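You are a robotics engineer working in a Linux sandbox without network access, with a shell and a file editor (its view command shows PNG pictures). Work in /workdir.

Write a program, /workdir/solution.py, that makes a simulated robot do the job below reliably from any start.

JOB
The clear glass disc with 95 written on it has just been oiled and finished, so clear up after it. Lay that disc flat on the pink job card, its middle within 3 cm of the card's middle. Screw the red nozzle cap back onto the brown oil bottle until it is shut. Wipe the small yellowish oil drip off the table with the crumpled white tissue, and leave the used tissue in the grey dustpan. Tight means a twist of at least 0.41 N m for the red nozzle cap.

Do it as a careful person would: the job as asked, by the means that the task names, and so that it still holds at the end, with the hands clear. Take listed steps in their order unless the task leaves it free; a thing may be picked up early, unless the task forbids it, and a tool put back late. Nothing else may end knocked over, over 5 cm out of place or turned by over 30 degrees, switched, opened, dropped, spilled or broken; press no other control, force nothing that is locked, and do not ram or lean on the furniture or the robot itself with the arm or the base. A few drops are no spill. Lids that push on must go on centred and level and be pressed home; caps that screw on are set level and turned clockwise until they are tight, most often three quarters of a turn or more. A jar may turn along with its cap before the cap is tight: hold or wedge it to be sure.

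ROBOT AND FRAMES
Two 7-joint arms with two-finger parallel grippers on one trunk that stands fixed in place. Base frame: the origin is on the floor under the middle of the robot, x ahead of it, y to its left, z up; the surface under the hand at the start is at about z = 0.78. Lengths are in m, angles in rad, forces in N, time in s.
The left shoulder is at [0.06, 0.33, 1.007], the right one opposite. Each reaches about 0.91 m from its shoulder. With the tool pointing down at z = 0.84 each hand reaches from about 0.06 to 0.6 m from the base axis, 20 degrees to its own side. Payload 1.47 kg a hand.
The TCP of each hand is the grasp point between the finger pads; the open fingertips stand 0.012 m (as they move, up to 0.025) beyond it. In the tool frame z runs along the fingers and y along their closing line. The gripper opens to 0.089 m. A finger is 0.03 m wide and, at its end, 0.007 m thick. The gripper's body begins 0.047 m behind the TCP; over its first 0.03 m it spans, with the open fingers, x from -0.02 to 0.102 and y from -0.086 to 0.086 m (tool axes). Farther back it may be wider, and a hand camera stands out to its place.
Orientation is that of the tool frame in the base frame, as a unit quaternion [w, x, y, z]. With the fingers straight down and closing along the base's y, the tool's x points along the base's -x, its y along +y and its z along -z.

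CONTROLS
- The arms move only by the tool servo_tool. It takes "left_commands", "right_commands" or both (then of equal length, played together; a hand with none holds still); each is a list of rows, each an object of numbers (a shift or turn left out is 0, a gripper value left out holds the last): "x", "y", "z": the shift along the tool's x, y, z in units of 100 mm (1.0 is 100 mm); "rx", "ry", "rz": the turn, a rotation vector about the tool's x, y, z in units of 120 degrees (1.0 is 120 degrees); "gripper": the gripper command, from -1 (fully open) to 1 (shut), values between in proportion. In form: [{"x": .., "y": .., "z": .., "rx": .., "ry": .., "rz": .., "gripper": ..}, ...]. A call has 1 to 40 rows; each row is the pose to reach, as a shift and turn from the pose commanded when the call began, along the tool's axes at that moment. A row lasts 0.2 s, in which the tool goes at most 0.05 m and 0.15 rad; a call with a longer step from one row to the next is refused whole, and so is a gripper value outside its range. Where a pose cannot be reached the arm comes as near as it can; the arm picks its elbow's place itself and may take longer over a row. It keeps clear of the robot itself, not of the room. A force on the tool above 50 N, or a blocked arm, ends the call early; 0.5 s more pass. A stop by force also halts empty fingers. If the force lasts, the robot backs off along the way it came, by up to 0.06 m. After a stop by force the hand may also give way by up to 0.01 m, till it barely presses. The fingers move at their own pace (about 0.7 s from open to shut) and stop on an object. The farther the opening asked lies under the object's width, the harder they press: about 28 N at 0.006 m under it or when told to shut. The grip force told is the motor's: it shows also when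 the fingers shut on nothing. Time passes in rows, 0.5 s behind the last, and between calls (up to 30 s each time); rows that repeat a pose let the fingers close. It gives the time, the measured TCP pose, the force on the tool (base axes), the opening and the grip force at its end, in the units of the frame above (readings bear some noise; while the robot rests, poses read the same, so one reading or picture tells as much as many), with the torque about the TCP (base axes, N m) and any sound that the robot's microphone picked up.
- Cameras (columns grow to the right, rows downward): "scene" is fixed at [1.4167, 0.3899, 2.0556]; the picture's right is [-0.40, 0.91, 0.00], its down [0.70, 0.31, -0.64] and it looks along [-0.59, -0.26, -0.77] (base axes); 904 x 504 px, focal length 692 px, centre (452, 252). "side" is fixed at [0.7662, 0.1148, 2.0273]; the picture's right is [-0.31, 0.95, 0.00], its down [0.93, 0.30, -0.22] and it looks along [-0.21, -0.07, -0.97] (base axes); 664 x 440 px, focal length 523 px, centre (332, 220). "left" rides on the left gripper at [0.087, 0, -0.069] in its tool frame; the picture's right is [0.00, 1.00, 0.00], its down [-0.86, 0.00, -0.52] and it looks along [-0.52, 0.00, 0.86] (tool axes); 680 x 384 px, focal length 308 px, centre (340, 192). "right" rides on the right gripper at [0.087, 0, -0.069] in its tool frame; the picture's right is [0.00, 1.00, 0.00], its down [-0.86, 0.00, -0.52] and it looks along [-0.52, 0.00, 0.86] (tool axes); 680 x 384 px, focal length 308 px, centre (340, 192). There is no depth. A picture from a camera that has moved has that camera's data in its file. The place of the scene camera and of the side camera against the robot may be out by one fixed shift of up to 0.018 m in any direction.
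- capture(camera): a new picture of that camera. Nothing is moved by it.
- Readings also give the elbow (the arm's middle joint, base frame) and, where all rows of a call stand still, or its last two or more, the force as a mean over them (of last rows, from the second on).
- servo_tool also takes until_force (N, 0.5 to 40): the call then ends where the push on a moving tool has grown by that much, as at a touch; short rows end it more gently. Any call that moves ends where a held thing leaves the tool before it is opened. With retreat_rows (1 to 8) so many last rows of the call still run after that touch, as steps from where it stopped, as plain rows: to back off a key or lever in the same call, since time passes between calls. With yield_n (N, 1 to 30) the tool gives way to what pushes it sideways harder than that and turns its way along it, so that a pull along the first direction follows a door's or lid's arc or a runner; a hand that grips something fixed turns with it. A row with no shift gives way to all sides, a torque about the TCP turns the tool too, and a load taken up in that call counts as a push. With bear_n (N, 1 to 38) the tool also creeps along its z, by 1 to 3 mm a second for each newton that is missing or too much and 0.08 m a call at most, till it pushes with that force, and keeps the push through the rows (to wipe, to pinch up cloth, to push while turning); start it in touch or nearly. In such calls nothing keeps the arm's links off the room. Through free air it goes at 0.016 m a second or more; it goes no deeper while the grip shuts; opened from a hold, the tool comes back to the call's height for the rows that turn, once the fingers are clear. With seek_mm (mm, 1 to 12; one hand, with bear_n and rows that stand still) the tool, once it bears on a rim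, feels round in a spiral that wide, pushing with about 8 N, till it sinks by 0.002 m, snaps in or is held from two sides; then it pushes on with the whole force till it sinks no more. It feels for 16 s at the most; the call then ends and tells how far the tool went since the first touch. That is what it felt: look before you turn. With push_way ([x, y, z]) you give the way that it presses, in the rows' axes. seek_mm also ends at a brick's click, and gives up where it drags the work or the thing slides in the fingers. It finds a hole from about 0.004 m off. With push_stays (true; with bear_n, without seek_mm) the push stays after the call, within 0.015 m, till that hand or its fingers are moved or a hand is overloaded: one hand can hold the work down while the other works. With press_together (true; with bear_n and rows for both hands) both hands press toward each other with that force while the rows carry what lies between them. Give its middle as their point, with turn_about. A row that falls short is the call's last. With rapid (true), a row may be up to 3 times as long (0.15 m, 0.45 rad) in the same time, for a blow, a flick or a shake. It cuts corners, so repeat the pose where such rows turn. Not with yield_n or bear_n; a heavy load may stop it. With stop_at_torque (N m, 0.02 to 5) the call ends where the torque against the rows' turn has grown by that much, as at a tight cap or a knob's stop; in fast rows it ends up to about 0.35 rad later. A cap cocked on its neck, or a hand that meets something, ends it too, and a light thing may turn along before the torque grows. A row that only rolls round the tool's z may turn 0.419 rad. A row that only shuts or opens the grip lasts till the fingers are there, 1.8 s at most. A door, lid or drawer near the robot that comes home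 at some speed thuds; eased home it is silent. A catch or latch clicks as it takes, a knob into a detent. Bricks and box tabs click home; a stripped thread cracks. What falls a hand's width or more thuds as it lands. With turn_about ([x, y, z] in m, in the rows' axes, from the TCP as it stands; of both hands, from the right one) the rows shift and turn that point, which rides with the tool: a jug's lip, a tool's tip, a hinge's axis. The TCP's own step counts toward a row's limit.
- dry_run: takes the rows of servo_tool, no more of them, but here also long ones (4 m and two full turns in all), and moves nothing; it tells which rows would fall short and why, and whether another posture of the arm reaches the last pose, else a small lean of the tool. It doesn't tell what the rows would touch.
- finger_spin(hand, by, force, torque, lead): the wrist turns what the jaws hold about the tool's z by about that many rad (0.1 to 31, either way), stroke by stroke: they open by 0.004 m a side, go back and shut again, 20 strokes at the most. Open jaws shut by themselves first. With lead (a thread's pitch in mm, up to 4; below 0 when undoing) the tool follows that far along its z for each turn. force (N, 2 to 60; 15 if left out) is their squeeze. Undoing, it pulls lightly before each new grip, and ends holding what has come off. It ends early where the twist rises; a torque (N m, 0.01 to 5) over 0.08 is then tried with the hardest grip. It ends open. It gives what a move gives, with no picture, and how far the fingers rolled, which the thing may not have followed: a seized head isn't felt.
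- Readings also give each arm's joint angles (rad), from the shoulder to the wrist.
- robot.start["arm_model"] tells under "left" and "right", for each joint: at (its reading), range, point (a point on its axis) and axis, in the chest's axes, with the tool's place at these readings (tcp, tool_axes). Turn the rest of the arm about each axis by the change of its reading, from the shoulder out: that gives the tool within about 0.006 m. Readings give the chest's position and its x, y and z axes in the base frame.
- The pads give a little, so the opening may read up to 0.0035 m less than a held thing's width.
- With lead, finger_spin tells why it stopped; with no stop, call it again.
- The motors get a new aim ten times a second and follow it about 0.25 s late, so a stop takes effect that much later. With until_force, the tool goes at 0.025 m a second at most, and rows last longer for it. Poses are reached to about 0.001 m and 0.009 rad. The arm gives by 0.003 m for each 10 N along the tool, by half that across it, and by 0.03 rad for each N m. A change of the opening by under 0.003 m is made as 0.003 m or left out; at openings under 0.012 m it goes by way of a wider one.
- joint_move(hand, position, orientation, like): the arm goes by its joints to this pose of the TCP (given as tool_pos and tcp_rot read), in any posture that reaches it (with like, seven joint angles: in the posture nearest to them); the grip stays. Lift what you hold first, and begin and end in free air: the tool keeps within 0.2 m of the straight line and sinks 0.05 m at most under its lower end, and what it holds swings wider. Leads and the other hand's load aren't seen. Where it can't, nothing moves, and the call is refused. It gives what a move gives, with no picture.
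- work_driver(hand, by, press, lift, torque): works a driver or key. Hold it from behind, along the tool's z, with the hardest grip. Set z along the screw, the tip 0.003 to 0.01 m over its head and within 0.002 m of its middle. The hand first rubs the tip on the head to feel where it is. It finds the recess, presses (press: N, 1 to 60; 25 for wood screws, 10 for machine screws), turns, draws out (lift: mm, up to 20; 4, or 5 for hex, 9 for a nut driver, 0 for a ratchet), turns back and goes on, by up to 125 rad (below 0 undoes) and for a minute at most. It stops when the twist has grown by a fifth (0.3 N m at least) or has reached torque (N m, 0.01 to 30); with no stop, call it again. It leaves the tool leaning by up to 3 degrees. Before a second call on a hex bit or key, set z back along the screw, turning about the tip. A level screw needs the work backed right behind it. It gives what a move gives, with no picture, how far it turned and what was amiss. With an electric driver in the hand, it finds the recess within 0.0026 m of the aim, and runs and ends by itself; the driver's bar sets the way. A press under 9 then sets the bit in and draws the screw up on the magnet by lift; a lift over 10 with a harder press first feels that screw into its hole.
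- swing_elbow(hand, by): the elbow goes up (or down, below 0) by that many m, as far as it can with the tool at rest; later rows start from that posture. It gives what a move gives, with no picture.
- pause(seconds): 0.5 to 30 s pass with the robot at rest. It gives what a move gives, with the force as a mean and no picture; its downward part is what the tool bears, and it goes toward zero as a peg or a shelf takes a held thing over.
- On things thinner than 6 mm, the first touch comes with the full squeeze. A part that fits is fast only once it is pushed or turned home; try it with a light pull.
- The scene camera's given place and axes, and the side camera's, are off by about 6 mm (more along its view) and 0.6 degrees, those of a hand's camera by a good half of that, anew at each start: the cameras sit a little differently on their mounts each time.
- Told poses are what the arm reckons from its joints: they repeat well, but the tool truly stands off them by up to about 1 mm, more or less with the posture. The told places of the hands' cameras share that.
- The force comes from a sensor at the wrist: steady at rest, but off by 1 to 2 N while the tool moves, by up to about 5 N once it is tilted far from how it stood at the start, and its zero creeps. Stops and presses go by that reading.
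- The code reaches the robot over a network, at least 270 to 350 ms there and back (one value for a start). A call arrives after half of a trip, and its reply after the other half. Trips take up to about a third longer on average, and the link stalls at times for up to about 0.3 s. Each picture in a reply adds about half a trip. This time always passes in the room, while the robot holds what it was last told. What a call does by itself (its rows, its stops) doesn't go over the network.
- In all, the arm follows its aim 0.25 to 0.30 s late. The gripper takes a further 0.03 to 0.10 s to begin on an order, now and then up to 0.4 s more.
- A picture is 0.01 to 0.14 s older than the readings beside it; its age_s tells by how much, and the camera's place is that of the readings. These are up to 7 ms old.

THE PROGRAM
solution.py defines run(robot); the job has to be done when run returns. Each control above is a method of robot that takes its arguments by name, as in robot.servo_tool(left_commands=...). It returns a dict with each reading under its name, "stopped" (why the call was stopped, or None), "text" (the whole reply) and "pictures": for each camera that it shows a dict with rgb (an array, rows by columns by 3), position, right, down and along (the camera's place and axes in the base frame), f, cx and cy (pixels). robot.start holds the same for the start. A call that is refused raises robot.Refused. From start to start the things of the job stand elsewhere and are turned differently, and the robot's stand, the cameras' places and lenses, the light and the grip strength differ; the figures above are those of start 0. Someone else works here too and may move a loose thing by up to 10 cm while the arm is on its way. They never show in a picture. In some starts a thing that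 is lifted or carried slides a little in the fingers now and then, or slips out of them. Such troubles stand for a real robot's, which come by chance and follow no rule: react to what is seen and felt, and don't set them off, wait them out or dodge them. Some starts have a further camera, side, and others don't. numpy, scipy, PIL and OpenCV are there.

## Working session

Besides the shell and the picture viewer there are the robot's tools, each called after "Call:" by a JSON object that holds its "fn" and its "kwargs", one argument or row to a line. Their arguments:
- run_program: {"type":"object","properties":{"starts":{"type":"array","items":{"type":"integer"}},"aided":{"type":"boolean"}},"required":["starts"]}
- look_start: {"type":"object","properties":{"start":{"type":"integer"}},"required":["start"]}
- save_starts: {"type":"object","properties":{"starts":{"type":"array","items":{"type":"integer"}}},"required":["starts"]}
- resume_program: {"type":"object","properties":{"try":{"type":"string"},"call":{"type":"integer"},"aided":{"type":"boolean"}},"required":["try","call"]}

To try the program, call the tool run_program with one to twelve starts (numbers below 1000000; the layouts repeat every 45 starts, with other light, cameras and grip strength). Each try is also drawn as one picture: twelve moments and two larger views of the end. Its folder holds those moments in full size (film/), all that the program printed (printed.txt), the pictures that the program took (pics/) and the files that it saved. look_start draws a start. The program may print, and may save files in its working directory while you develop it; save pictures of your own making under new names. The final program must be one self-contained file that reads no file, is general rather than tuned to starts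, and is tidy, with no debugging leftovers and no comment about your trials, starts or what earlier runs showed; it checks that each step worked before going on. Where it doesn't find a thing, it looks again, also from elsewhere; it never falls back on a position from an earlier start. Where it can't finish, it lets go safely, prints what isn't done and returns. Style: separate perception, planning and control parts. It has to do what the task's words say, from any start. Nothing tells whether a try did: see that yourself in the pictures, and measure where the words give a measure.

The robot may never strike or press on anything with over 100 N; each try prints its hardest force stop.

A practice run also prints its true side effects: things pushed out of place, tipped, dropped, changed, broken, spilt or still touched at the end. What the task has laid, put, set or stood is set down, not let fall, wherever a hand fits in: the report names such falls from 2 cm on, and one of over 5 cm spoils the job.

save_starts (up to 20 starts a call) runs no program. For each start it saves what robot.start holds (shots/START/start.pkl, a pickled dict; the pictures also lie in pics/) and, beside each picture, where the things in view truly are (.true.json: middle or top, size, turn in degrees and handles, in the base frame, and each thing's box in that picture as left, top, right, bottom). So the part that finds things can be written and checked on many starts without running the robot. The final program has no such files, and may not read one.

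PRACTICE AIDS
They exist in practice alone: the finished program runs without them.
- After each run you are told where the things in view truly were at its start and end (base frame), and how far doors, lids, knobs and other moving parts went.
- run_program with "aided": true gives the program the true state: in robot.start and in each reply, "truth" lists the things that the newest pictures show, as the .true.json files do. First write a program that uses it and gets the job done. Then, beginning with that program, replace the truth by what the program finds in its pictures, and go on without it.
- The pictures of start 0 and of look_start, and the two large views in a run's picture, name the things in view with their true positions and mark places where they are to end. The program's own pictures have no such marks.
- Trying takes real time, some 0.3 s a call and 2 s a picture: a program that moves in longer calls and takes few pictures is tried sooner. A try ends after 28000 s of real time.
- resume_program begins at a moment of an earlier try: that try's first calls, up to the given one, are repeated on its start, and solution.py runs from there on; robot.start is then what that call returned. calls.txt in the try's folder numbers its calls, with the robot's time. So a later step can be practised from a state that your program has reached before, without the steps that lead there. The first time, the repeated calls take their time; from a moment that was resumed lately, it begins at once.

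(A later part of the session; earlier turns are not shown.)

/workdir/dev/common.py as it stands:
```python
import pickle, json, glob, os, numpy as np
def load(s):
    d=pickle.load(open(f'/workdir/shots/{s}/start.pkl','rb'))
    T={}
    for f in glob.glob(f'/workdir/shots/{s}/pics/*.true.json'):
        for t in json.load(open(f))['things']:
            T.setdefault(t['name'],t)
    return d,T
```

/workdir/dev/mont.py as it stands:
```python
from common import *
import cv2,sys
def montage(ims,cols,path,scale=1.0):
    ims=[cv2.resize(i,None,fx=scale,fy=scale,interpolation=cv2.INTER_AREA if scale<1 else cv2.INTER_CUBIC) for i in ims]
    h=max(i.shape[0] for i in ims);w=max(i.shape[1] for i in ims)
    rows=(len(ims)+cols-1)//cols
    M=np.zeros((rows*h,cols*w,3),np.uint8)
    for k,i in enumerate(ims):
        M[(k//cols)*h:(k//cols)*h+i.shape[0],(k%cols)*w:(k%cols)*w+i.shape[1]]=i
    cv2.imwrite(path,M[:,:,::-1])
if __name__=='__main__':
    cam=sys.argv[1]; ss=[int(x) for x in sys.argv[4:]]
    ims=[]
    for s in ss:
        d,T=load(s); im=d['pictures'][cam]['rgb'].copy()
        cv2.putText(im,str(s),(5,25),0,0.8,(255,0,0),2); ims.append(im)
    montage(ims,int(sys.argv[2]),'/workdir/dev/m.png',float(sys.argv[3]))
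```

View /workdir/dev/m.png

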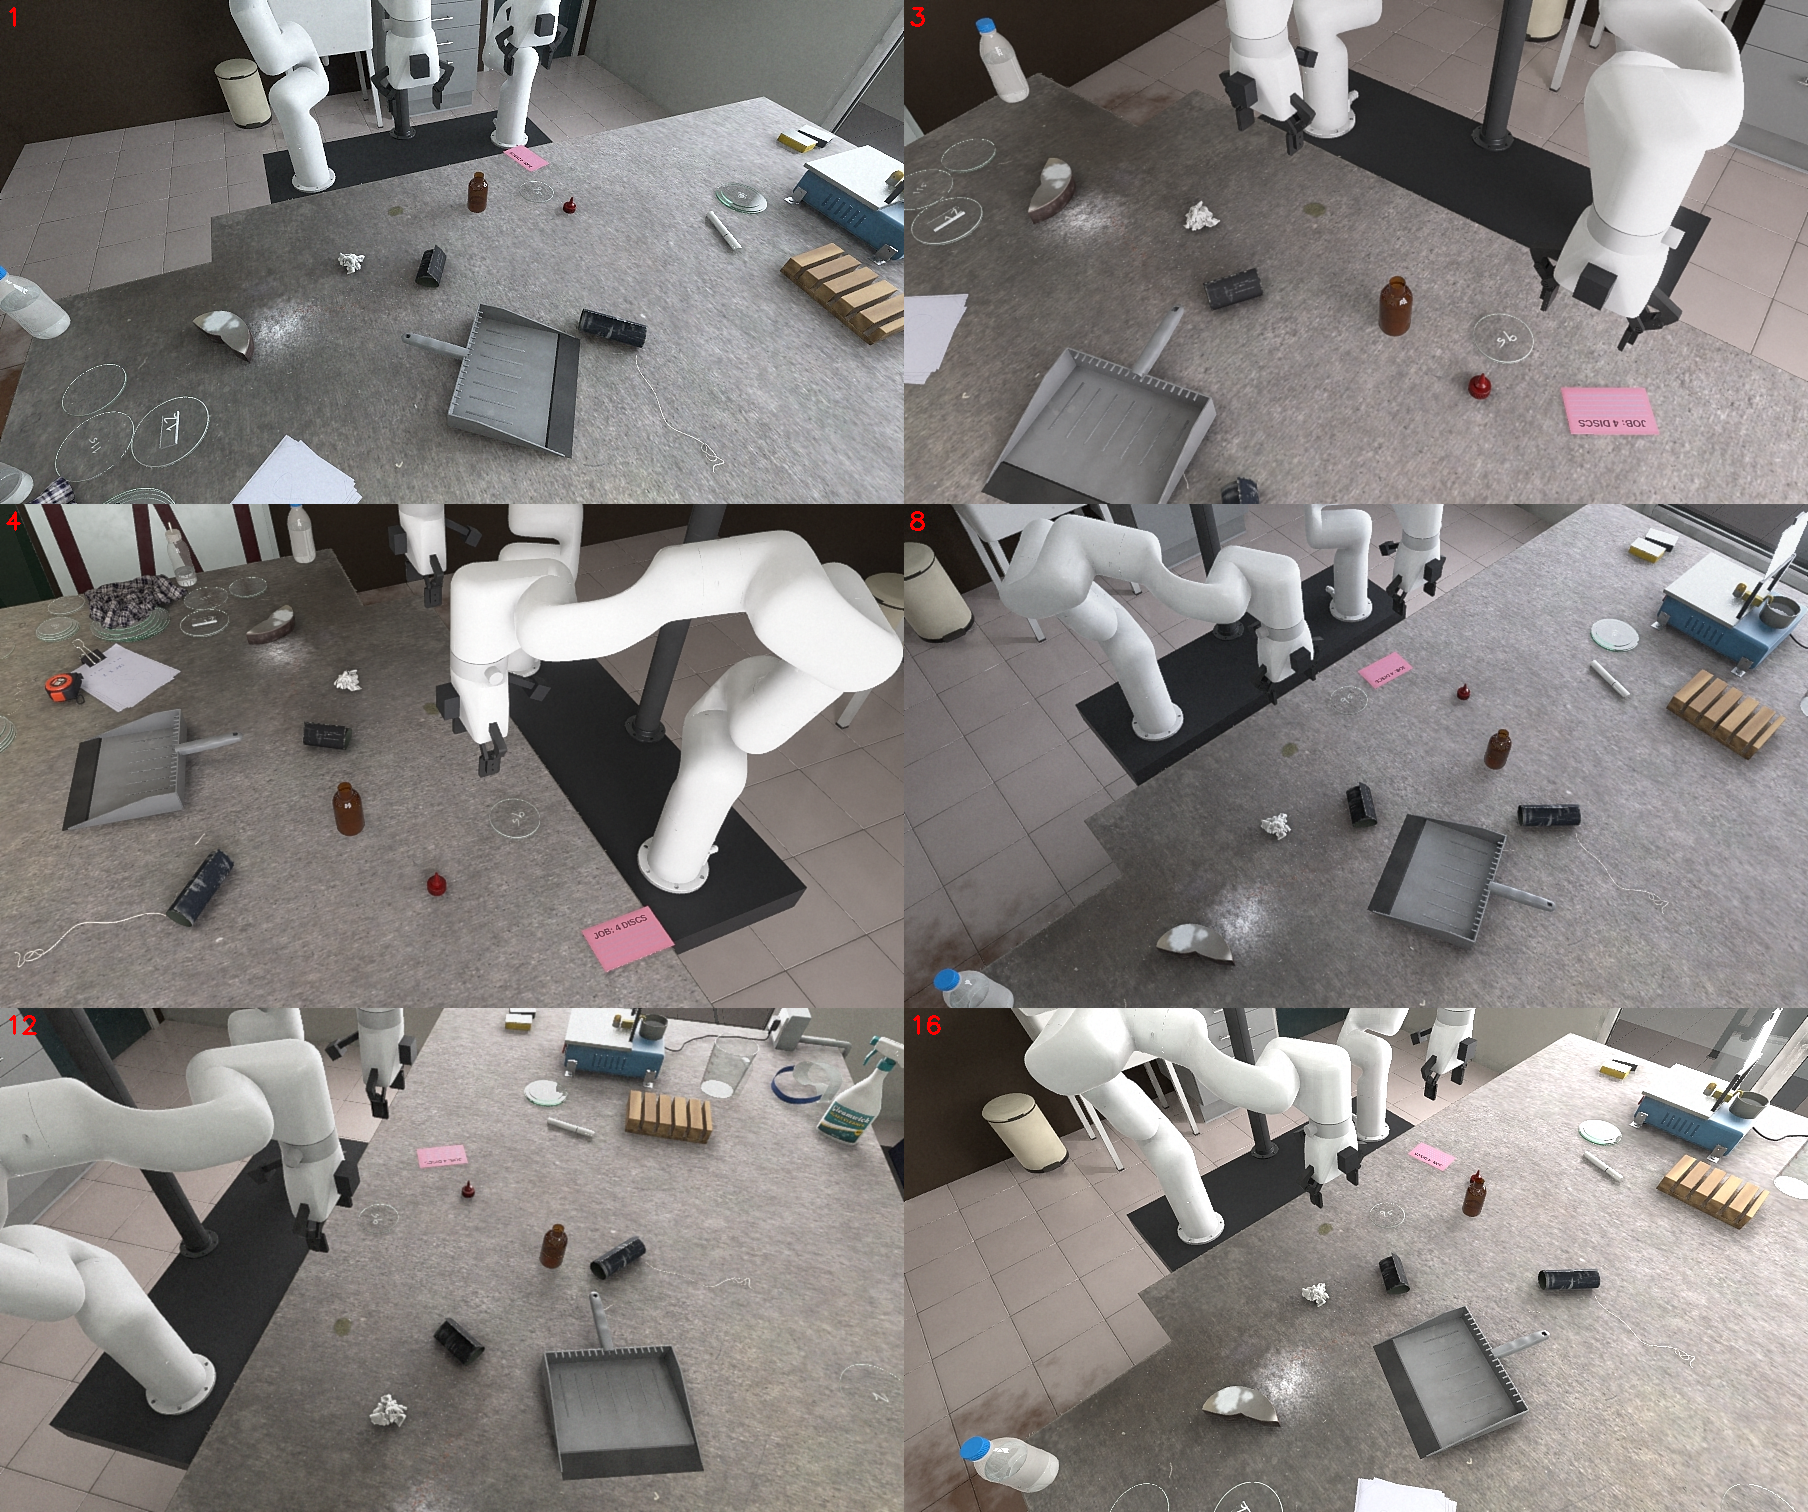

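```bash
cd /workdir/dev; python3 mont.py left 3 0.9 1 3 4 8 12 16 22 26 35; cp m.png m1.png; python3 mont.py right 3 0.9 1 3 4 8 12 16 22 26 35
```

```text
(no output)
```

View /workdir/dev/m1.png

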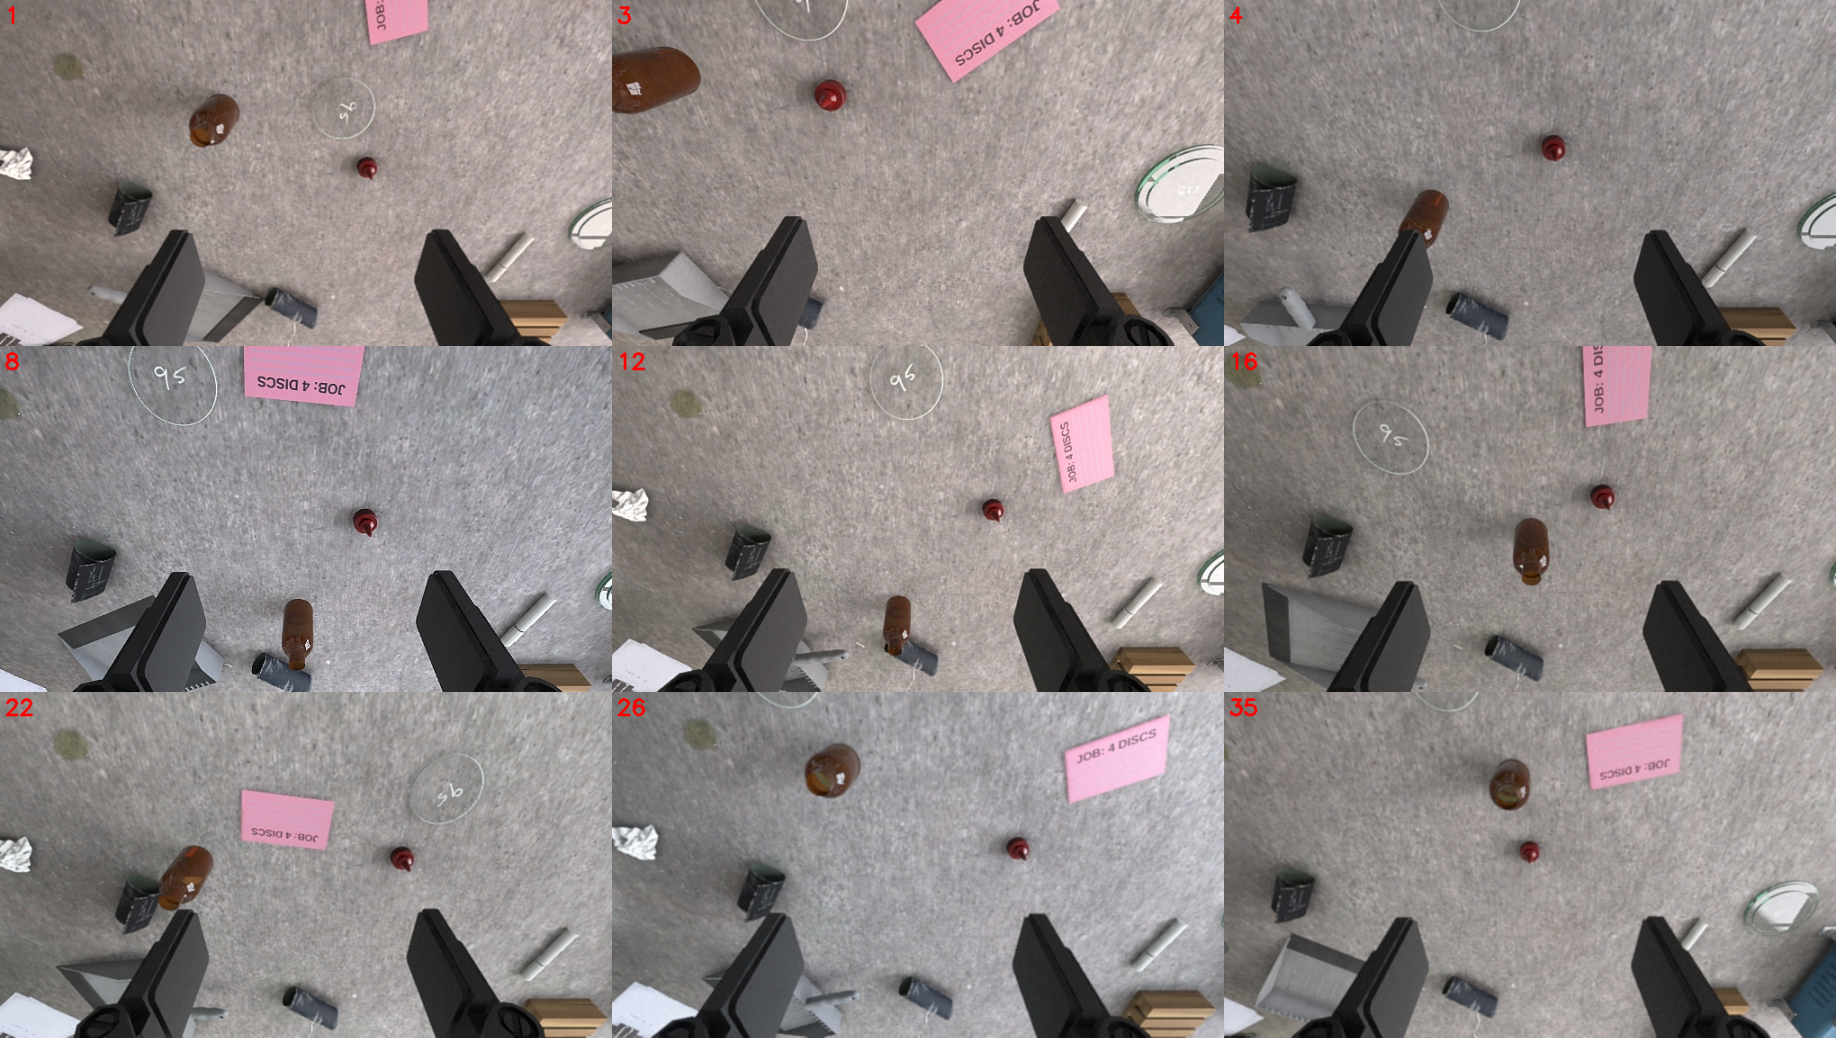

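View /workdir/dev/m.png

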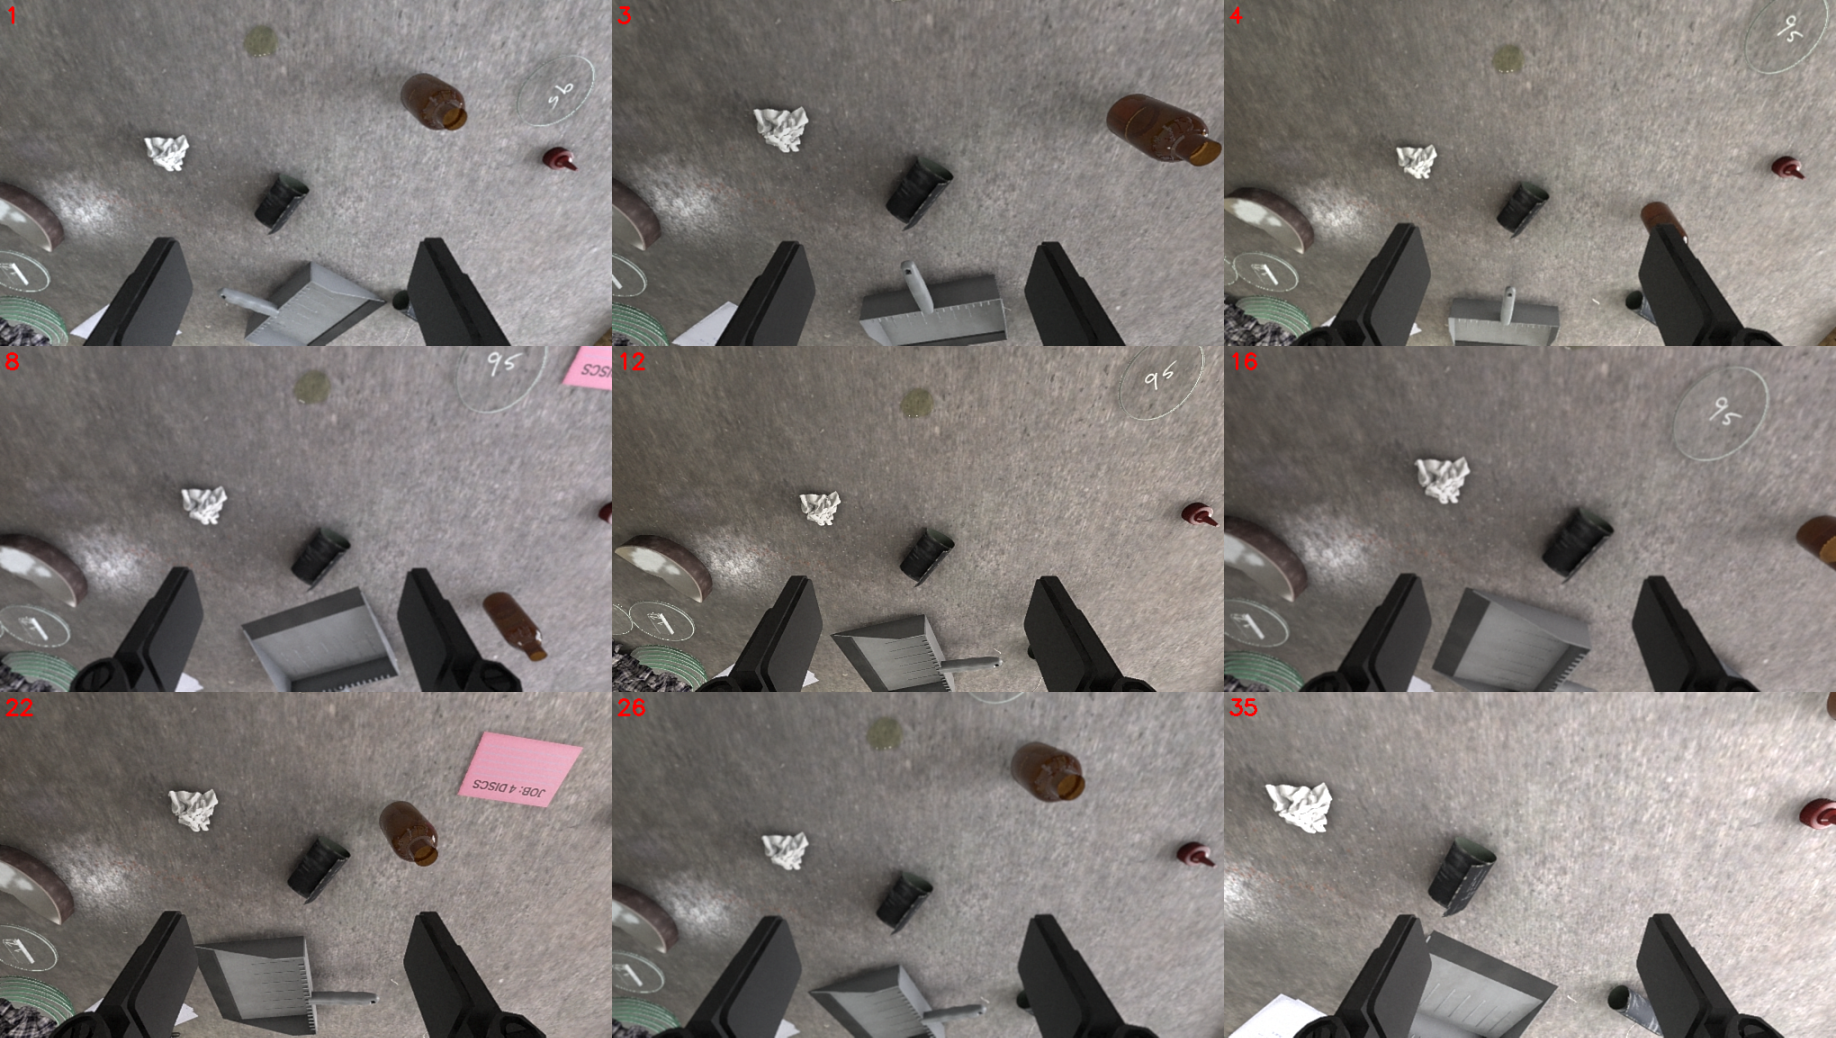

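```bash
cd /workdir/dev; python3 -c "
from common import *
from scipy.spatial.transform import Rotation as Ro
np.set_printoptions(precision=4,suppress=True,linewidth=200)
for s in [0,1,3,4,8,12,16,22,26,35]:
    d,T=load(s)
    for h in ['left','right']:
        q=d[h+'_tcp_rot'];R=Ro.from_quat([*q[1:],q[0]]).as_matrix();p=np.array(d[h+'_tool_pos']);c=d['pictures'][h]
        print(s,h,R.T@(c['position']-p),R.T@c['right'],R.T@c['along'],c['f'],c['cx'],c['cy'],c['rgb'].shape, q)
"
cat > /workdir/solution.py <<'E'
import numpy as np, pickle
from scipy.spatial.transform import Rotation as Ro
def run(robot):
    s=robot.start
    print([k for k in s])
    print([m for m in dir(robot) if not m.startswith('_')])
    r=robot.servo_tool(left_commands=[{'z':0.2},{'z':0.4}])
    print(r['text']); print(list(r), list(r['pictures']))
    print({k:v for k,v in r.items() if k not in('pictures','text')})
    r=robot.capture(camera='left')
    print(r['text']); print(list(r), list(r['pictures']))
    r=robot.dry_run(right_commands=[{'x':-6.0,'z':2.0}])
    print(r)
    r=robot.dry_run(right_commands=[{'x':-1.0,'z':2.0}])
    print(r)
    r=robot.pause(seconds=0.5)
    print(r['text'])
    r=robot.joint_move(hand='left',position=[0.35,0.2,1.0],orientation=[0,0,1,0])
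    print(r['text'])
    import os,sys; print(os.getcwd(), sys.path, os.listdir('.'))
E
```

```text
0 left [ 0.0852  0.0005 -0.0697] [0.0019 1.     0.0018] [-0.516  -0.0005  0.8566] 308.5 340.0 192.0 (384, 680, 3) [0.001, 0.001, 1.0, 0.001]
0 right [ 0.0872  0.0006 -0.0685] [-0.0006  1.      0.0021] [-0.5164 -0.002   0.8563] 308.5 340.0 192.0 (384, 680, 3) [0.001, -0.004, 1.0, -0.001]
1 left [ 0.0873  0.0011 -0.0696] [ 0.0002  1.     -0.0007] [-0.5169  0.0007  0.856 ] 308.5 340.0 192.0 (384, 680, 3) [0.0, 0.0, 1.0, 0.0]
1 right [ 0.087  -0.0007 -0.0689] [ 0.0009  1.     -0.0022] [-0.5161  0.0024  0.8566] 308.5 340.0 192.0 (384, 680, 3) [0.0, 0.0, 1.0, -0.002]
3 left [ 0.0873 -0.0014 -0.0699] [-0.0013  1.      0.0001] [-0.5173 -0.0008  0.8558] 308.5 340.0 192.0 (384, 680, 3) [0.0, 0.001, 1.0, 0.001]
3 right [ 0.0857  0.0001 -0.0686] [-0.0015  1.      0.0008] [-0.516  -0.0015  0.8566] 308.5 340.0 192.0 (384, 680, 3) [0.0, 0.0, 1.0, 0.0]
4 left [ 0.0873  0.0014 -0.0698] [ 0.0008  1.     -0.001 ] [-0.5173  0.0013  0.8558] 308.5 340.0 192.0 (384, 680, 3) [0.0, 0.0, 1.0, 0.0]
4 right [ 0.0875 -0.0007 -0.0683] [ 0.0009  1.     -0.0012] [-0.5176  0.0015  0.8557] 308.5 340.0 192.0 (384, 680, 3) [0.0, -0.001, 1.0, 0.0]
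8 left [ 0.0876  0.0015 -0.0699] [-0.0008  1.      0.001 ] [-0.5163 -0.0013  0.8565] 308.5 340.0 192.0 (384, 680, 3) [0.0, 0.0, 1.0, 0.0]
8 right [ 0.0869 -0.0006 -0.0683] [-0.0004  1.      0.0012] [-0.5157 -0.0013  0.8569] 308.5 340.0 192.0 (384, 680, 3) [0.002, 0.0, 1.0, 0.001]
12 left [ 0.0859  0.0019 -0.0698] [-0.0006  1.      0.0001] [-0.5179 -0.0004  0.8555] 308.5 340.0 192.0 (384, 680, 3) [-0.001, 0.0, 1.0, 0.0]
12 right [ 0.0876 -0.0001 -0.0685] [-0.001   1.     -0.0009] [-0.5173  0.0002  0.8558] 308.5 340.0 192.0 (384, 680, 3) [0.0, 0.0, 1.0, 0.0]
16 left [ 0.0851 -0.0006 -0.07  ] [-0.0001  1.      0.001 ] [-0.5192 -0.0009  0.8546] 308.5 340.0 192.0 (384, 680, 3) [0.0, 0.0, 1.0, 0.001]
16 right [ 0.0865  0.0011 -0.0682] [0.0009 1.     0.0001] [-0.5192  0.0004  0.8547] 308.5 340.0 192.0 (384, 680, 3) [0.0, 0.0, 1.0, 0.0]
22 left [ 0.0848 -0.0002 -0.0697] [-0.0004  1.      0.0004] [-0.5178 -0.0006  0.8555] 308.5 340.0 192.0 (384, 680, 3) [0.0, 0.0, 1.0, 0.0]
22 right [ 0.087   0.0008 -0.0681] [-0.0003  1.      0.0005] [-0.5169 -0.0007  0.856 ] 308.5 340.0 192.0 (384, 680, 3) [0.001, 0.001, 1.0, 0.0]
26 left [ 0.085  -0.0004 -0.0697] [ 0.0002  1.     -0.0008] [-0.516   0.0008  0.8565] 308.5 340.0 192.0 (384, 680, 3) [0.0, 0.0, 1.0, 0.0]
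26 right [ 0.0866  0.001  -0.0684] [-0.0001  1.      0.0005] [-0.5168 -0.0004  0.8561] 308.5 340.0 192.0 (384, 680, 3) [0.0, 0.001, 1.0, 0.0]
35 left [ 0.0861 -0.0009 -0.0696] [-0.0002  1.     -0.0006] [-0.517   0.0004  0.856 ] 308.5 340.0 192.0 (384, 680, 3) [0.0, 0.0, 1.0, -0.002]
35 right [ 0.0862  0.0006 -0.0686] [0.0006 1.     0.001 ] [-0.5178 -0.0006  0.8554] 308.5 340.0 192.0 (384, 680, 3) [0.0, 0.0, 1.0, 0.0]
```

Call:
{"fn": "run_program", "kwargs": {
  "starts": [0],
  "aided": true
}}

```text
start 0: the program ran to its end; ended at 5 s after 6 calls; force stops 0; side effects: none; picture: runs/004_start0/film.png
truly, at the start (base frame, m): seamed glass disc middle [0.403, 0.028, 0.782], turned 143.0 degrees; job card middle [0.281, 0.427, 0.781], turned -5.0 degrees; oil bottle middle [0.713, 0.114, 0.834], turned -70.0 degrees; crumpled tissue middle [0.534, -0.35, 0.796], its own corners [[0.505, -0.325, 0.78], [0.511, -0.379, 0.792], [0.556, -0.37, 0.78], [0.56, -0.34, 0.79]], 26% lying open; dustpan top [0.941, -0.259, 0.785], turned -93.0 degrees; red nozzle cap middle [0.54, 0.24, 0.802], turned -90.0 degrees; curled sandpaper middle [0.621, -0.182, 0.801], its own corners [[0.658, -0.207, 0.83], [0.583, -0.16, 0.83], [0.592, -0.144, 0.81], [0.668, -0.19, 0.809]], 36% lying open
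truly, at the end (base frame, m): seamed glass disc middle [0.403, 0.028, 0.782], turned 143.0 degrees; job card middle [0.281, 0.427, 0.781], turned -5.0 degrees; oil bottle middle [0.713, 0.114, 0.834], turned -70.0 degrees; crumpled tissue middle [0.534, -0.35, 0.796], its own corners [[0.505, -0.325, 0.78], [0.511, -0.379, 0.792], [0.556, -0.37, 0.78], [0.56, -0.34, 0.79]], 26% lying open; dustpan top [0.941, -0.259, 0.785], turned -93.0 degrees; red nozzle cap middle [0.54, 0.24, 0.802], turned -90.0 degrees; curled sandpaper middle [0.621, -0.182, 0.801], its own corners [[0.658, -0.207, 0.83], [0.583, -0.16, 0.83], [0.592, -0.144, 0.81], [0.668, -0.19, 0.809]], 36% lying open
0.143, 0.202], 'yaw': -93.0}, {'name': 'red nozzle cap', 'centre': [0.54, 0.24, 0.802], 'size': [0.033, 0.033, 0.044], 'yaw': -90.0, 'tilt': 0, 'foot_top_z': [0.78, 0.824]}, {'name': 'curled sandpaper', 'centre': [0.621, -0.182, 0.801], 'corners': [[0.672, -0.185, 0.791], [0.597, -0.138, 0.791], [0.567, -0.185, 0.796], [0.643, -0.231, 0.796]], 'top_z': 0.83, 'own_corners': [[0.658, -0.207, 0.83], [0.583, -0.16, 0.83], [0.592, -0.144, 0.81], [0.668, -0.19, 0.809]], 'lies_open': 0.36}], 'pictures': {}}
t: 3.6
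left_tool_pos: [0.3483, 0.178, 1.0702]
left_tcp_rot: [0.001, 0.001, 1.0, 0.001]
left_wrist_force: [0.0, -0.1, 0.2]
left_mean force: [-0.06, -0.02, 0.16]
left_torque: [0.01, 0.0, 0.01]
left_grip_width: 0.0887
left_gripper_force: 0.1
left_joint angles: [0.904, -0.553, -0.311, 2.225, -0.166, 1.45, -2.485]
left_elbow: [0.0041, 0.4281, 1.283]
right_tool_pos: [0.3516, -0.1709, 1.102]
right_tcp_rot: [0.001, -0.004, 1.0, -0.001]
right_wrist_force: [0.0, -0.1, -0.2]
right_mean force: [0.06, -0.08, 0.0]
right_torque: [0.02, -0.01, 0.0]
right_grip_width: 0.0887
right_gripper_force: 0.1
right_joint angles: [1.107, -0.552, -0.431, 2.105, -0.223, 1.546, -2.409]
right_elbow: [0.0291, -0.441, 1.282]
chest position: [-0.0, 0.0001, 1.0069]
chest axes: [[1.0, 0.0, 0.0], [0.0, 1.0, 0.0], [0.0, 0.0, 1.0]]
t: 4.9
left_tool_pos: [0.3503, 0.2, 0.9999]
left_tcp_rot: [0.0, 0.001, 1.0, 0.001]
left_wrist_force: [-0.1, -0.2, 0.1]
left_torque: [0.04, -0.02, 0.01]
left_grip_width: 0.0887
left_gripper_force: 0.0
left_joint angles: [0.869, -0.586, -0.367, 2.442, -0.211, 1.264, -2.519]
left_elbow: [-0.0038, 0.4348, 1.2779]
right_tool_pos: [0.3516, -0.1708, 1.102]
right_tcp_rot: [0.001, -0.004, 1.0, -0.001]
right_wrist_force: [0.2, -0.1, 0.1]
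right_torque: [0.01, 0.02, 0.0]
right_grip_width: 0.0887
right_gripper_force: 0.2
right_joint angles: [1.107, -0.552, -0.431, 2.105, -0.223, 1.546, -2.409]
right_elbow: [0.0291, -0.441, 1.282]
chest position: [-0.0, 0.0001, 1.0069]
chest axes: [[1.0, 0.0, 0.0], [0.0, 1.0, 0.0], [0.0, 0.0, 1.0]]
```

```bash
cd /workdir/runs/004_start0; ls -R; cat calls.txt; cut -c1-700 printed.txt | head -70
```

```text
.:
calls.txt
film
film.png
pics
printed.txt
solution.py

./film:
00_0s.png
01_0s.png
02_0s.png
03_0s.png
04_0s.png
05_0s.png
06_5s.png
07_5s.png
08_5s.png
09_5s.png
10_5s.png
11_5s.png

./pics:
000_left.json
000_left.png
000_right.json
000_right.png
000_scene.json
000_scene.png
000_side.json
000_side.png
002_left.json
002_left.png
1 1.2 s servo_tool
2 1.5 s capture
3 2.0 s dry_run
4 2.3 s dry_run
5 3.6 s pause
6 4.9 s joint_move
['stopped', 'text', 't', 'left_tool_pos', 'left_tcp_rot', 'left_wrist_force', 'left_torque', 'left_grip_width', 'left_gripper_force', 'left_joint angles', 'left_elbow', 'right_tool_pos', 'right_tcp_rot', 'right_wrist_force', 'right_torque', 'right_grip_width', 'right_gripper_force', 'right_joint angles', 'right_elbow', 'chest position', 'chest axes', 'truth', 'pictures', 'arm_model']
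['Refused', 'start']
t: 1.2
left_tool_pos: [0.3484, 0.1782, 1.07]
left_tcp_rot: [0.0, 0.001, 1.0, 0.001]
left_wrist_force: [-0.1, 0.1, 0.3]
left_torque: [-0.02, -0.02, 0.01]
left_grip_width: 0.0887
left_gripper_force: 0.0
left_joint angles: [0.904, -0.553, -0.311, 2.225, -0.166, 1.45, -2.485]
left_elbow: [0.0041, 0.427, 1.283]
right_tool_pos: [0.3516, -0.1708, 1.102]
right_tcp_rot: [0.001, -0.004, 1.0, -0.001]
right_wrist_force: [0.0, 0.0, 0.0]
right_torque: [0.0, 0.0, 0.0]
right_grip_width: 0.0887
right_gripper_force: 0.0
right_joint angles: [1.107, -0.552, -0.431, 2.105, -0.223, 1.546, -2.409]
right_elbow: [0.0291, -0.441, 1.282]
left joints allow a turn about the tool's z of: [1.745, -6.283]
chest position: [-0.0, 0.0001, 1.0069]
chest axes: [[1.0, 0.0, 0.0], [0.0, 1.0, 0.0], [0.0, 0.0, 1.0]]
['stopped', 'text', 't', 'left_tool_pos', 'left_tcp_rot', 'left_wrist_force', 'left_torque', 'left_grip_width', 'left_gripper_force', 'left_joint angles', 'left_elbow', 'right_tool_pos', 'right_tcp_rot', 'right_wrist_force', 'right_torque', 'right_grip_width', 'right_gripper_force', 'right_joint angles', 'right_elbow', "left joints allow a turn about the tool's z of", 'chest position', 'chest axes', 'truth', 'pictures'] []
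{'stopped': None, 't': 1.2, 'left_tool_pos': [0.3484, 0.1782, 1.07], 'left_tcp_rot': [0.0, 0.001, 1.0, 0.001], 'left_wrist_force': [-0.1, 0.1, 0.3], 'left_torque': [-0.02, -0.02, 0.01], 'left_grip_width': 0.0887, 'left_gripper_force': 0.0, 'left_joint angles': [0.904, -0.553, -0.311, 2.225, -0.166, 1.45, -2.485], 'left_elbow': [0.0041, 0.427, 1.283], 'right_tool_pos': [0.3516, -0.1708, 1.102], 'right_tcp_rot': [0.001, -0.004, 1.0, -0.001], 'right_wrist_force': [0.0, 0.0, 0.0], 'right_torque': [0.0, 0.0, 0.0], 'right_grip_width': 0.0887, 'right_gripper_force': 0.0, 'right_joint angles': [1.107, -0.552, -0.431, 2.105, -0.223, 1.546, -2.409], 'right_elbow': [0.0291, -0.441, 1.282], "left joints
taken
['stopped', 'text', 'taken', 'truth', 'pictures'] ['left']
{'stopped': None, 'text': 'right hand would fall short: row 1 (row 1: the arm is stretched; short by 0.236 m and 0.0 rad; no clear posture reaches the last pose from here)', 'right hand would fall short': 'row 1 (row 1: the arm is stretched; short by 0.236 m and 0.0 rad; no clear posture reaches the last pose from here)', 'truth': [{'name': 'seamed glass disc', 'centre': [0.403, 0.028, 0.782], 'size': [0.095, 0.095, 0.005], 'yaw': 143.0, 'tilt': 0, 'foot_top_z': [0.78, 0.785]}, {'name': 'job card', 'centre': [0.281, 0.427, 0.781], 'size': [0.127, 0.076, 0.002], 'yaw': -5.0, 'tilt': 0, 'foot_top_z': [0.78, 0.782]}, {'name': 'oil bottle', 'centre': [0.713, 0.114, 0.834], 'size': [0.051, 0.051,
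{'stopped': None, 'text': 'every row is in reach', 'every row is in reach': '', 'truth': [{'name': 'seamed glass disc', 'centre': [0.403, 0.028, 0.782], 'size': [0.095, 0.095, 0.005], 'yaw': 143.0, 'tilt': 0, 'foot_top_z': [0.78, 0.785]}, {'name': 'job card', 'centre': [0.281, 0.427, 0.781], 'size': [0.127, 0.076, 0.002], 'yaw': -5.0, 'tilt': 0, 'foot_top_z': [0.78, 0.782]}, {'name': 'oil bottle', 'centre': [0.713, 0.114, 0.834], 'size': [0.051, 0.051, 0.108], 'yaw': -70.0, 'tilt': 0, 'foot_top_z': [0.78, 0.888]}, {'name': 'crumpled tissue', 'centre': [0.534, -0.35, 0.796], 'corners': [[0.558, -0.336, 0.791], [0.505, -0.325, 0.78], [0.504, -0.373, 0.799], [0.556, -0.37, 0.78]], 'top_z': 0.81
t: 3.6
left_tool_pos: [0.3483, 0.178, 1.0702]
left_tcp_rot: [0.001, 0.001, 1.0, 0.001]
left_wrist_force: [0.0, -0.1, 0.2]
left_mean force: [-0.06, -0.02, 0.16]
left_torque: [0.01, 0.0, 0.01]
left_grip_width: 0.0887
left_gripper_force: 0.1
left_joint angles: [0.904, -0.553, -0.311, 2.225, -0.166, 1.45, -2.485]
left_elbow: [0.0041, 0.4281, 1.283]
right_tool_pos: [0.3516, -0.1709, 1.102]
right_tcp_rot: [0.001, -0.004, 1.0, -0.001]
right_wrist_force: [0.0, -0.1, -0.2]
right_mean force: [0.06, -0.08, 0.0]
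right_torque: [0.02, -0.01, 0.0]
right_grip_width: 0.0887
right_gripper_force: 0.1
right_joint angles: [1.107, -0.552, -0.431, 2.105, -0.223, 1.546, -2.409]
right_elbow: [0.0291, -0.441, 1.282]
chest position: [-0.0, 0.0001, 1.0069]
chest axes: [[1.0, 0.0, 0.0], [0.0, 1.0, 0.0], [0.0, 0.0, 1.0]]
t: 4.9
left_tool_pos: [0.3503, 0.2, 0.9999]
left_tcp_rot: [0.0, 0.001, 1.0, 0.001]
left_wrist_force: [-0.1, -0.2, 0.1]
left_torque: [0.04, -0.02, 0.01]
left_grip_width: 0.0887
left_gripper_force: 0.0
left_joint angles: [0.869, -0.586, -0.367, 2.442, -0.211, 1.264, -2.519]
left_elbow: [-0.0038, 0.4348, 1.2779]
right_tool_pos: [0.3516, -0.1708, 1.102]
right_tcp_rot: [0.001, -0.004, 1.0, -0.001]
right_wrist_force: [0.2, -0.1, 0.1]
right_torque: [0.01, 0.02, 0.0]
right_grip_width: 0.0887
right_gripper_force: 0.2
right_joint angles: [1.107, -0.552, -0.431, 2.105, -0.223, 1.546, -2.409]
right_elbow: [0.0291, -0.441, 1.282]
chest position: [-0.0, 0.0001, 1.0069]
chest axes: [[1.0, 0.0, 0.0], [0.0, 1.0, 0.0], [0.0, 0.0, 1.0]]
```

```bash
cd /workdir/dev; cat > lib.py <<'E'
import numpy as np
from scipy.spatial.transform import Rotation as Ro
np.set_printoptions(precision=4,suppress=True,linewidth=200)
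DOWN=np.array([[-1.,0,0],[0,1,0],[0,0,-1]])
def Rz(a): return Ro.from_rotvec([0,0,a]).as_matrix()
def down(yaw=0,pitch=0):
    # pitch>0: fingers lean forward (away from camera side)
    return Rz(yaw)@Ro.from_rotvec([0,-pitch,0]).as_matrix()@DOWN
def q2R(q): return Ro.from_quat([*q[1:],q[0]]).as_matrix()
def R2q(R):
    q=Ro.from_matrix(R).as_quat(); return [float(q[3]),*map(float,q[:3])]
def g(w): return float(np.clip(1-2*w/0.0887,-1,1))
class B:
    def __init__(s,robot): s.r=robot; s.s=dict(robot.start)
    def up(s,r): s.s.update(r); s.s['stopped']=r.get('stopped'); return r
    def pose(s,h): return np.array(s.s[h+'_tool_pos']),q2R(s.s[h+'_tcp_rot'])
    def truth(s,n):
        for t in s.s['truth']:
            if t['name']==n: return t
    def rows(s,h,p,R=None,w=None,step=0.04,ang=0.13,n=None):
        p0,R0=s.pose(h)
        if R is None: R=R0
        d=R0.T@(np.array(p)-p0); rv=Ro.from_matrix(R0.T@R).as_rotvec()
        if n is None: n=max(1,int(np.ceil(max(np.linalg.norm(d)/step,np.linalg.norm(rv)/ang))))
        out=[]
        for i in range(1,n+1):
            a=i/n; row=dict(zip('xyz',map(float,d*a*10))); row.update(zip(('rx','ry','rz'),map(float,rv*a/(2*np.pi/3))))
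            if w is not None: row['gripper']=g(w)
            out.append(row)
        return out
    def move(s,h,p,R=None,w=None,step=0.04,ang=0.13,hold=0,**k):
        rows=s.rows(h,p,R,w,step,ang); rows+= [rows[-1]]*hold
        return s.up(s.r.servo_tool(**{h+'_commands':rows},**k))
    def rel(s,h,d,**k): return s.move(h,s.pose(h)[0]+np.array(d),**k)
    def grip(s,h,w): return s.up(s.r.servo_tool(**{h+'_commands':[{'gripper':g(w)}]}))
    def jm(s,h,p,R,**k): return s.up(s.r.joint_move(hand=h,position=[float(x) for x in p],orientation=R2q(R),**k))
    def cap(s,c): return s.up(s.r.capture(camera=c))['pictures'][c]
    def show(s,h,tag=''):
        print(tag,'t',s.s['t'],s.s[h+'_tool_pos'],s.s[h+'_tcp_rot'],'F',s.s[h+'_wrist_force'],'T',s.s[h+'_torque'],'w',s.s[h+'_grip_width'],s.s[h+'_gripper_force'],s.s['stopped'] or '')
    def tr(s,n):
        t=s.truth(n); print('   ',n,t and (t.get('centre'),t.get('yaw'),t.get('tilt')))
def extra(r):
    print('\n'.join('   > '+l for l in r['text'].split('\n') if not l.startswith(('left_','right_','chest','t:','left joints','right joints'))))
E
cat > /workdir/solution.py <<'E'
import sys; sys.path.insert(0,'/workdir/dev')
from lib import *
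def run(robot):
    b=B(robot); h='left'; D='seamed glass disc'
    c=np.array(b.truth(D)['centre'])
    R=down(0)
    p=np.array([c[0]+0.040,c[1],0.90])
    b.move(h,p,R); b.cap(h); b.show(h)
    p[2]=0.81; b.move(h,p,R); b.cap(h)
    p[2]=0.78; r=b.move(h,p,R,until_force=3,step=0.003); b.show(h,'touch'); extra(r)
    z=b.pose(h)[0][2]
    b.rel(h,[0,0,0.003]); b.show(h,'up'); b.tr(D)
    b.rel(h,[-0.012,0,0],step=0.002); b.show(h,'slid'); b.cap(h); b.tr(D)
    r=b.grip(h,0.083); b.show(h,'grip'); extra(r); b.cap(h); b.tr(D)
    r=b.rel(h,[0,0,0.015],step=0.003); b.show(h,'lift'); extra(r); b.cap(h); b.tr(D)
    b.up(robot.pause(seconds=3)); b.show(h); b.cap(h); b.tr(D)
E
```

```text
(no output)
```

Call:
{"fn": "run_program", "kwargs": {
  "starts": [0],
  "aided": true
}}

```text
start 0: the program ran to its end; ended at 21 s after 14 calls; force stops 0; side effects: none; picture: runs/005_start0/film.png
truly, at the start (base frame, m): seamed glass disc middle [0.403, 0.028, 0.782], turned 143.0 degrees; job card middle [0.281, 0.427, 0.781], turned -5.0 degrees; oil bottle middle [0.713, 0.114, 0.834], turned -70.0 degrees; crumpled tissue middle [0.534, -0.35, 0.796], its own corners [[0.505, -0.325, 0.78], [0.511, -0.379, 0.792], [0.556, -0.37, 0.78], [0.56, -0.34, 0.79]], 26% lying open; dustpan top [0.941, -0.259, 0.785], turned -93.0 degrees; red nozzle cap middle [0.54, 0.24, 0.802], turned -90.0 degrees; curled sandpaper middle [0.621, -0.182, 0.801], its own corners [[0.658, -0.207, 0.83], [0.583, -0.16, 0.83], [0.592, -0.144, 0.81], [0.668, -0.19, 0.809]], 36% lying open
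truly, at the end (base frame, m): seamed glass disc middle [0.402, 0.024, 0.782], turned 142.0 degrees; job card middle [0.281, 0.427, 0.781], turned -5.0 degrees; oil bottle middle [0.713, 0.114, 0.834], turned -70.0 degrees; crumpled tissue middle [0.534, -0.35, 0.796], its own corners [[0.505, -0.325, 0.78], [0.511, -0.379, 0.792], [0.556, -0.37, 0.78], [0.56, -0.34, 0.79]], 26% lying open; dustpan top [0.941, -0.259, 0.785], turned -93.0 degrees; red nozzle cap middle [0.54, 0.24, 0.802], turned -90.0 degrees; curled sandpaper middle [0.621, -0.182, 0.801], its own corners [[0.658, -0.207, 0.83], [0.583, -0.16, 0.83], [0.592, -0.144, 0.81], [0.668, -0.19, 0.809]], 36% lying open
 t 2.2 [0.4431, 0.0284, 0.9005] [-0.001, 0.001, 1.0, 0.001] F [0.2, 0.1, 0.3] T [-0.02, 0.01, -0.01] w 0.0887 0.2 
touch t 7.1 [0.443, 0.0278, 0.7925] [-0.001, 0.001, 1.0, -0.001] F [-0.1, 0.2, 0.7] T [0.01, -0.03, 0.01] w 0.0887 0.3 stopped in row 8 (left hand): the force on the tool changed by as much as was asked; the commanded pose now lies on the row's line, as far along as the tool got
   > stopped in row 8 (left hand): the force on the tool changed by as much as was asked; the commanded pose now lies on the row's line, as far along as the tool got
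up t 8.1 [0.443, 0.0277, 0.7963] [-0.001, 0.001, 1.0, -0.002] F [-0.1, 0.0, -0.1] T [0.01, -0.03, 0.01] w 0.0887 0.1 
    seamed glass disc ([0.403, 0.028, 0.782], 143.0, 0)
slid t 10.4 [0.4312, 0.0276, 0.7966] [0.0, 0.001, 1.0, -0.002] F [1.2, 0.2, 1.5] T [-0.03, 0.01, 0.02] w 0.0887 0.2 
    seamed glass disc ([0.402, 0.028, 0.782], 143.0, 0)
grip t 13.5 [0.4304, 0.0274, 0.7985] [-0.001, 0.0, 1.0, -0.002] F [0.2, 0.0, 0.5] T [-0.01, 0.01, 0.0] w 0.0867 0.1 stopped in row 1 (left hand): the held thing left the tool; the commanded pose is now the measured one
   > stopped in row 1 (left hand): the held thing left the tool; the commanded pose is now the measured one
    seamed glass disc ([0.402, 0.024, 0.782], 142.0, 0)
lift t 16.1 [0.4307, 0.0268, 0.8136] [0.001, 0.0, 1.0, -0.001] F [-0.2, 0.1, -0.1] T [-0.01, -0.03, 0.01] w 0.0836 0.0 

    seamed glass disc ([0.402, 0.024, 0.782], 142.0, 0)
 t 20.4 [0.4308, 0.0269, 0.8136] [0.001, 0.0, 1.0, -0.001] F [-0.1, -0.1, -0.2] T [0.01, -0.02, 0.01] w 0.0836 0.0 
    seamed glass disc ([0.402, 0.024, 0.782], 142.0, 0)
```

```bash
cd /workdir/dev; cat > mp.py <<'E'
import sys,glob,cv2,os
from mont import montage
# usage: mp.py run cols scale [pattern...]
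run=sorted(glob.glob(f'/workdir/runs/{sys.argv[1]}*'))[0]
fs=[]
for p in (sys.argv[4:] or ['*']):
    fs+=[f for f in sorted(glob.glob(f'{run}/pics/{p}.png')) if not (p=='*' and os.path.basename(f).startswith('000'))]
ims=[]
for f in fs:
    im=cv2.imread(f)[:,:,::-1].copy(); cv2.putText(im,os.path.basename(f)[:-4],(5,25),0,0.8,(255,0,0),2); ims.append(im)
montage(ims,int(sys.argv[2]),'/workdir/dev/m.png',float(sys.argv[3]))
E
python3 mp.py 005 2 1
```

```text
(no output)
```

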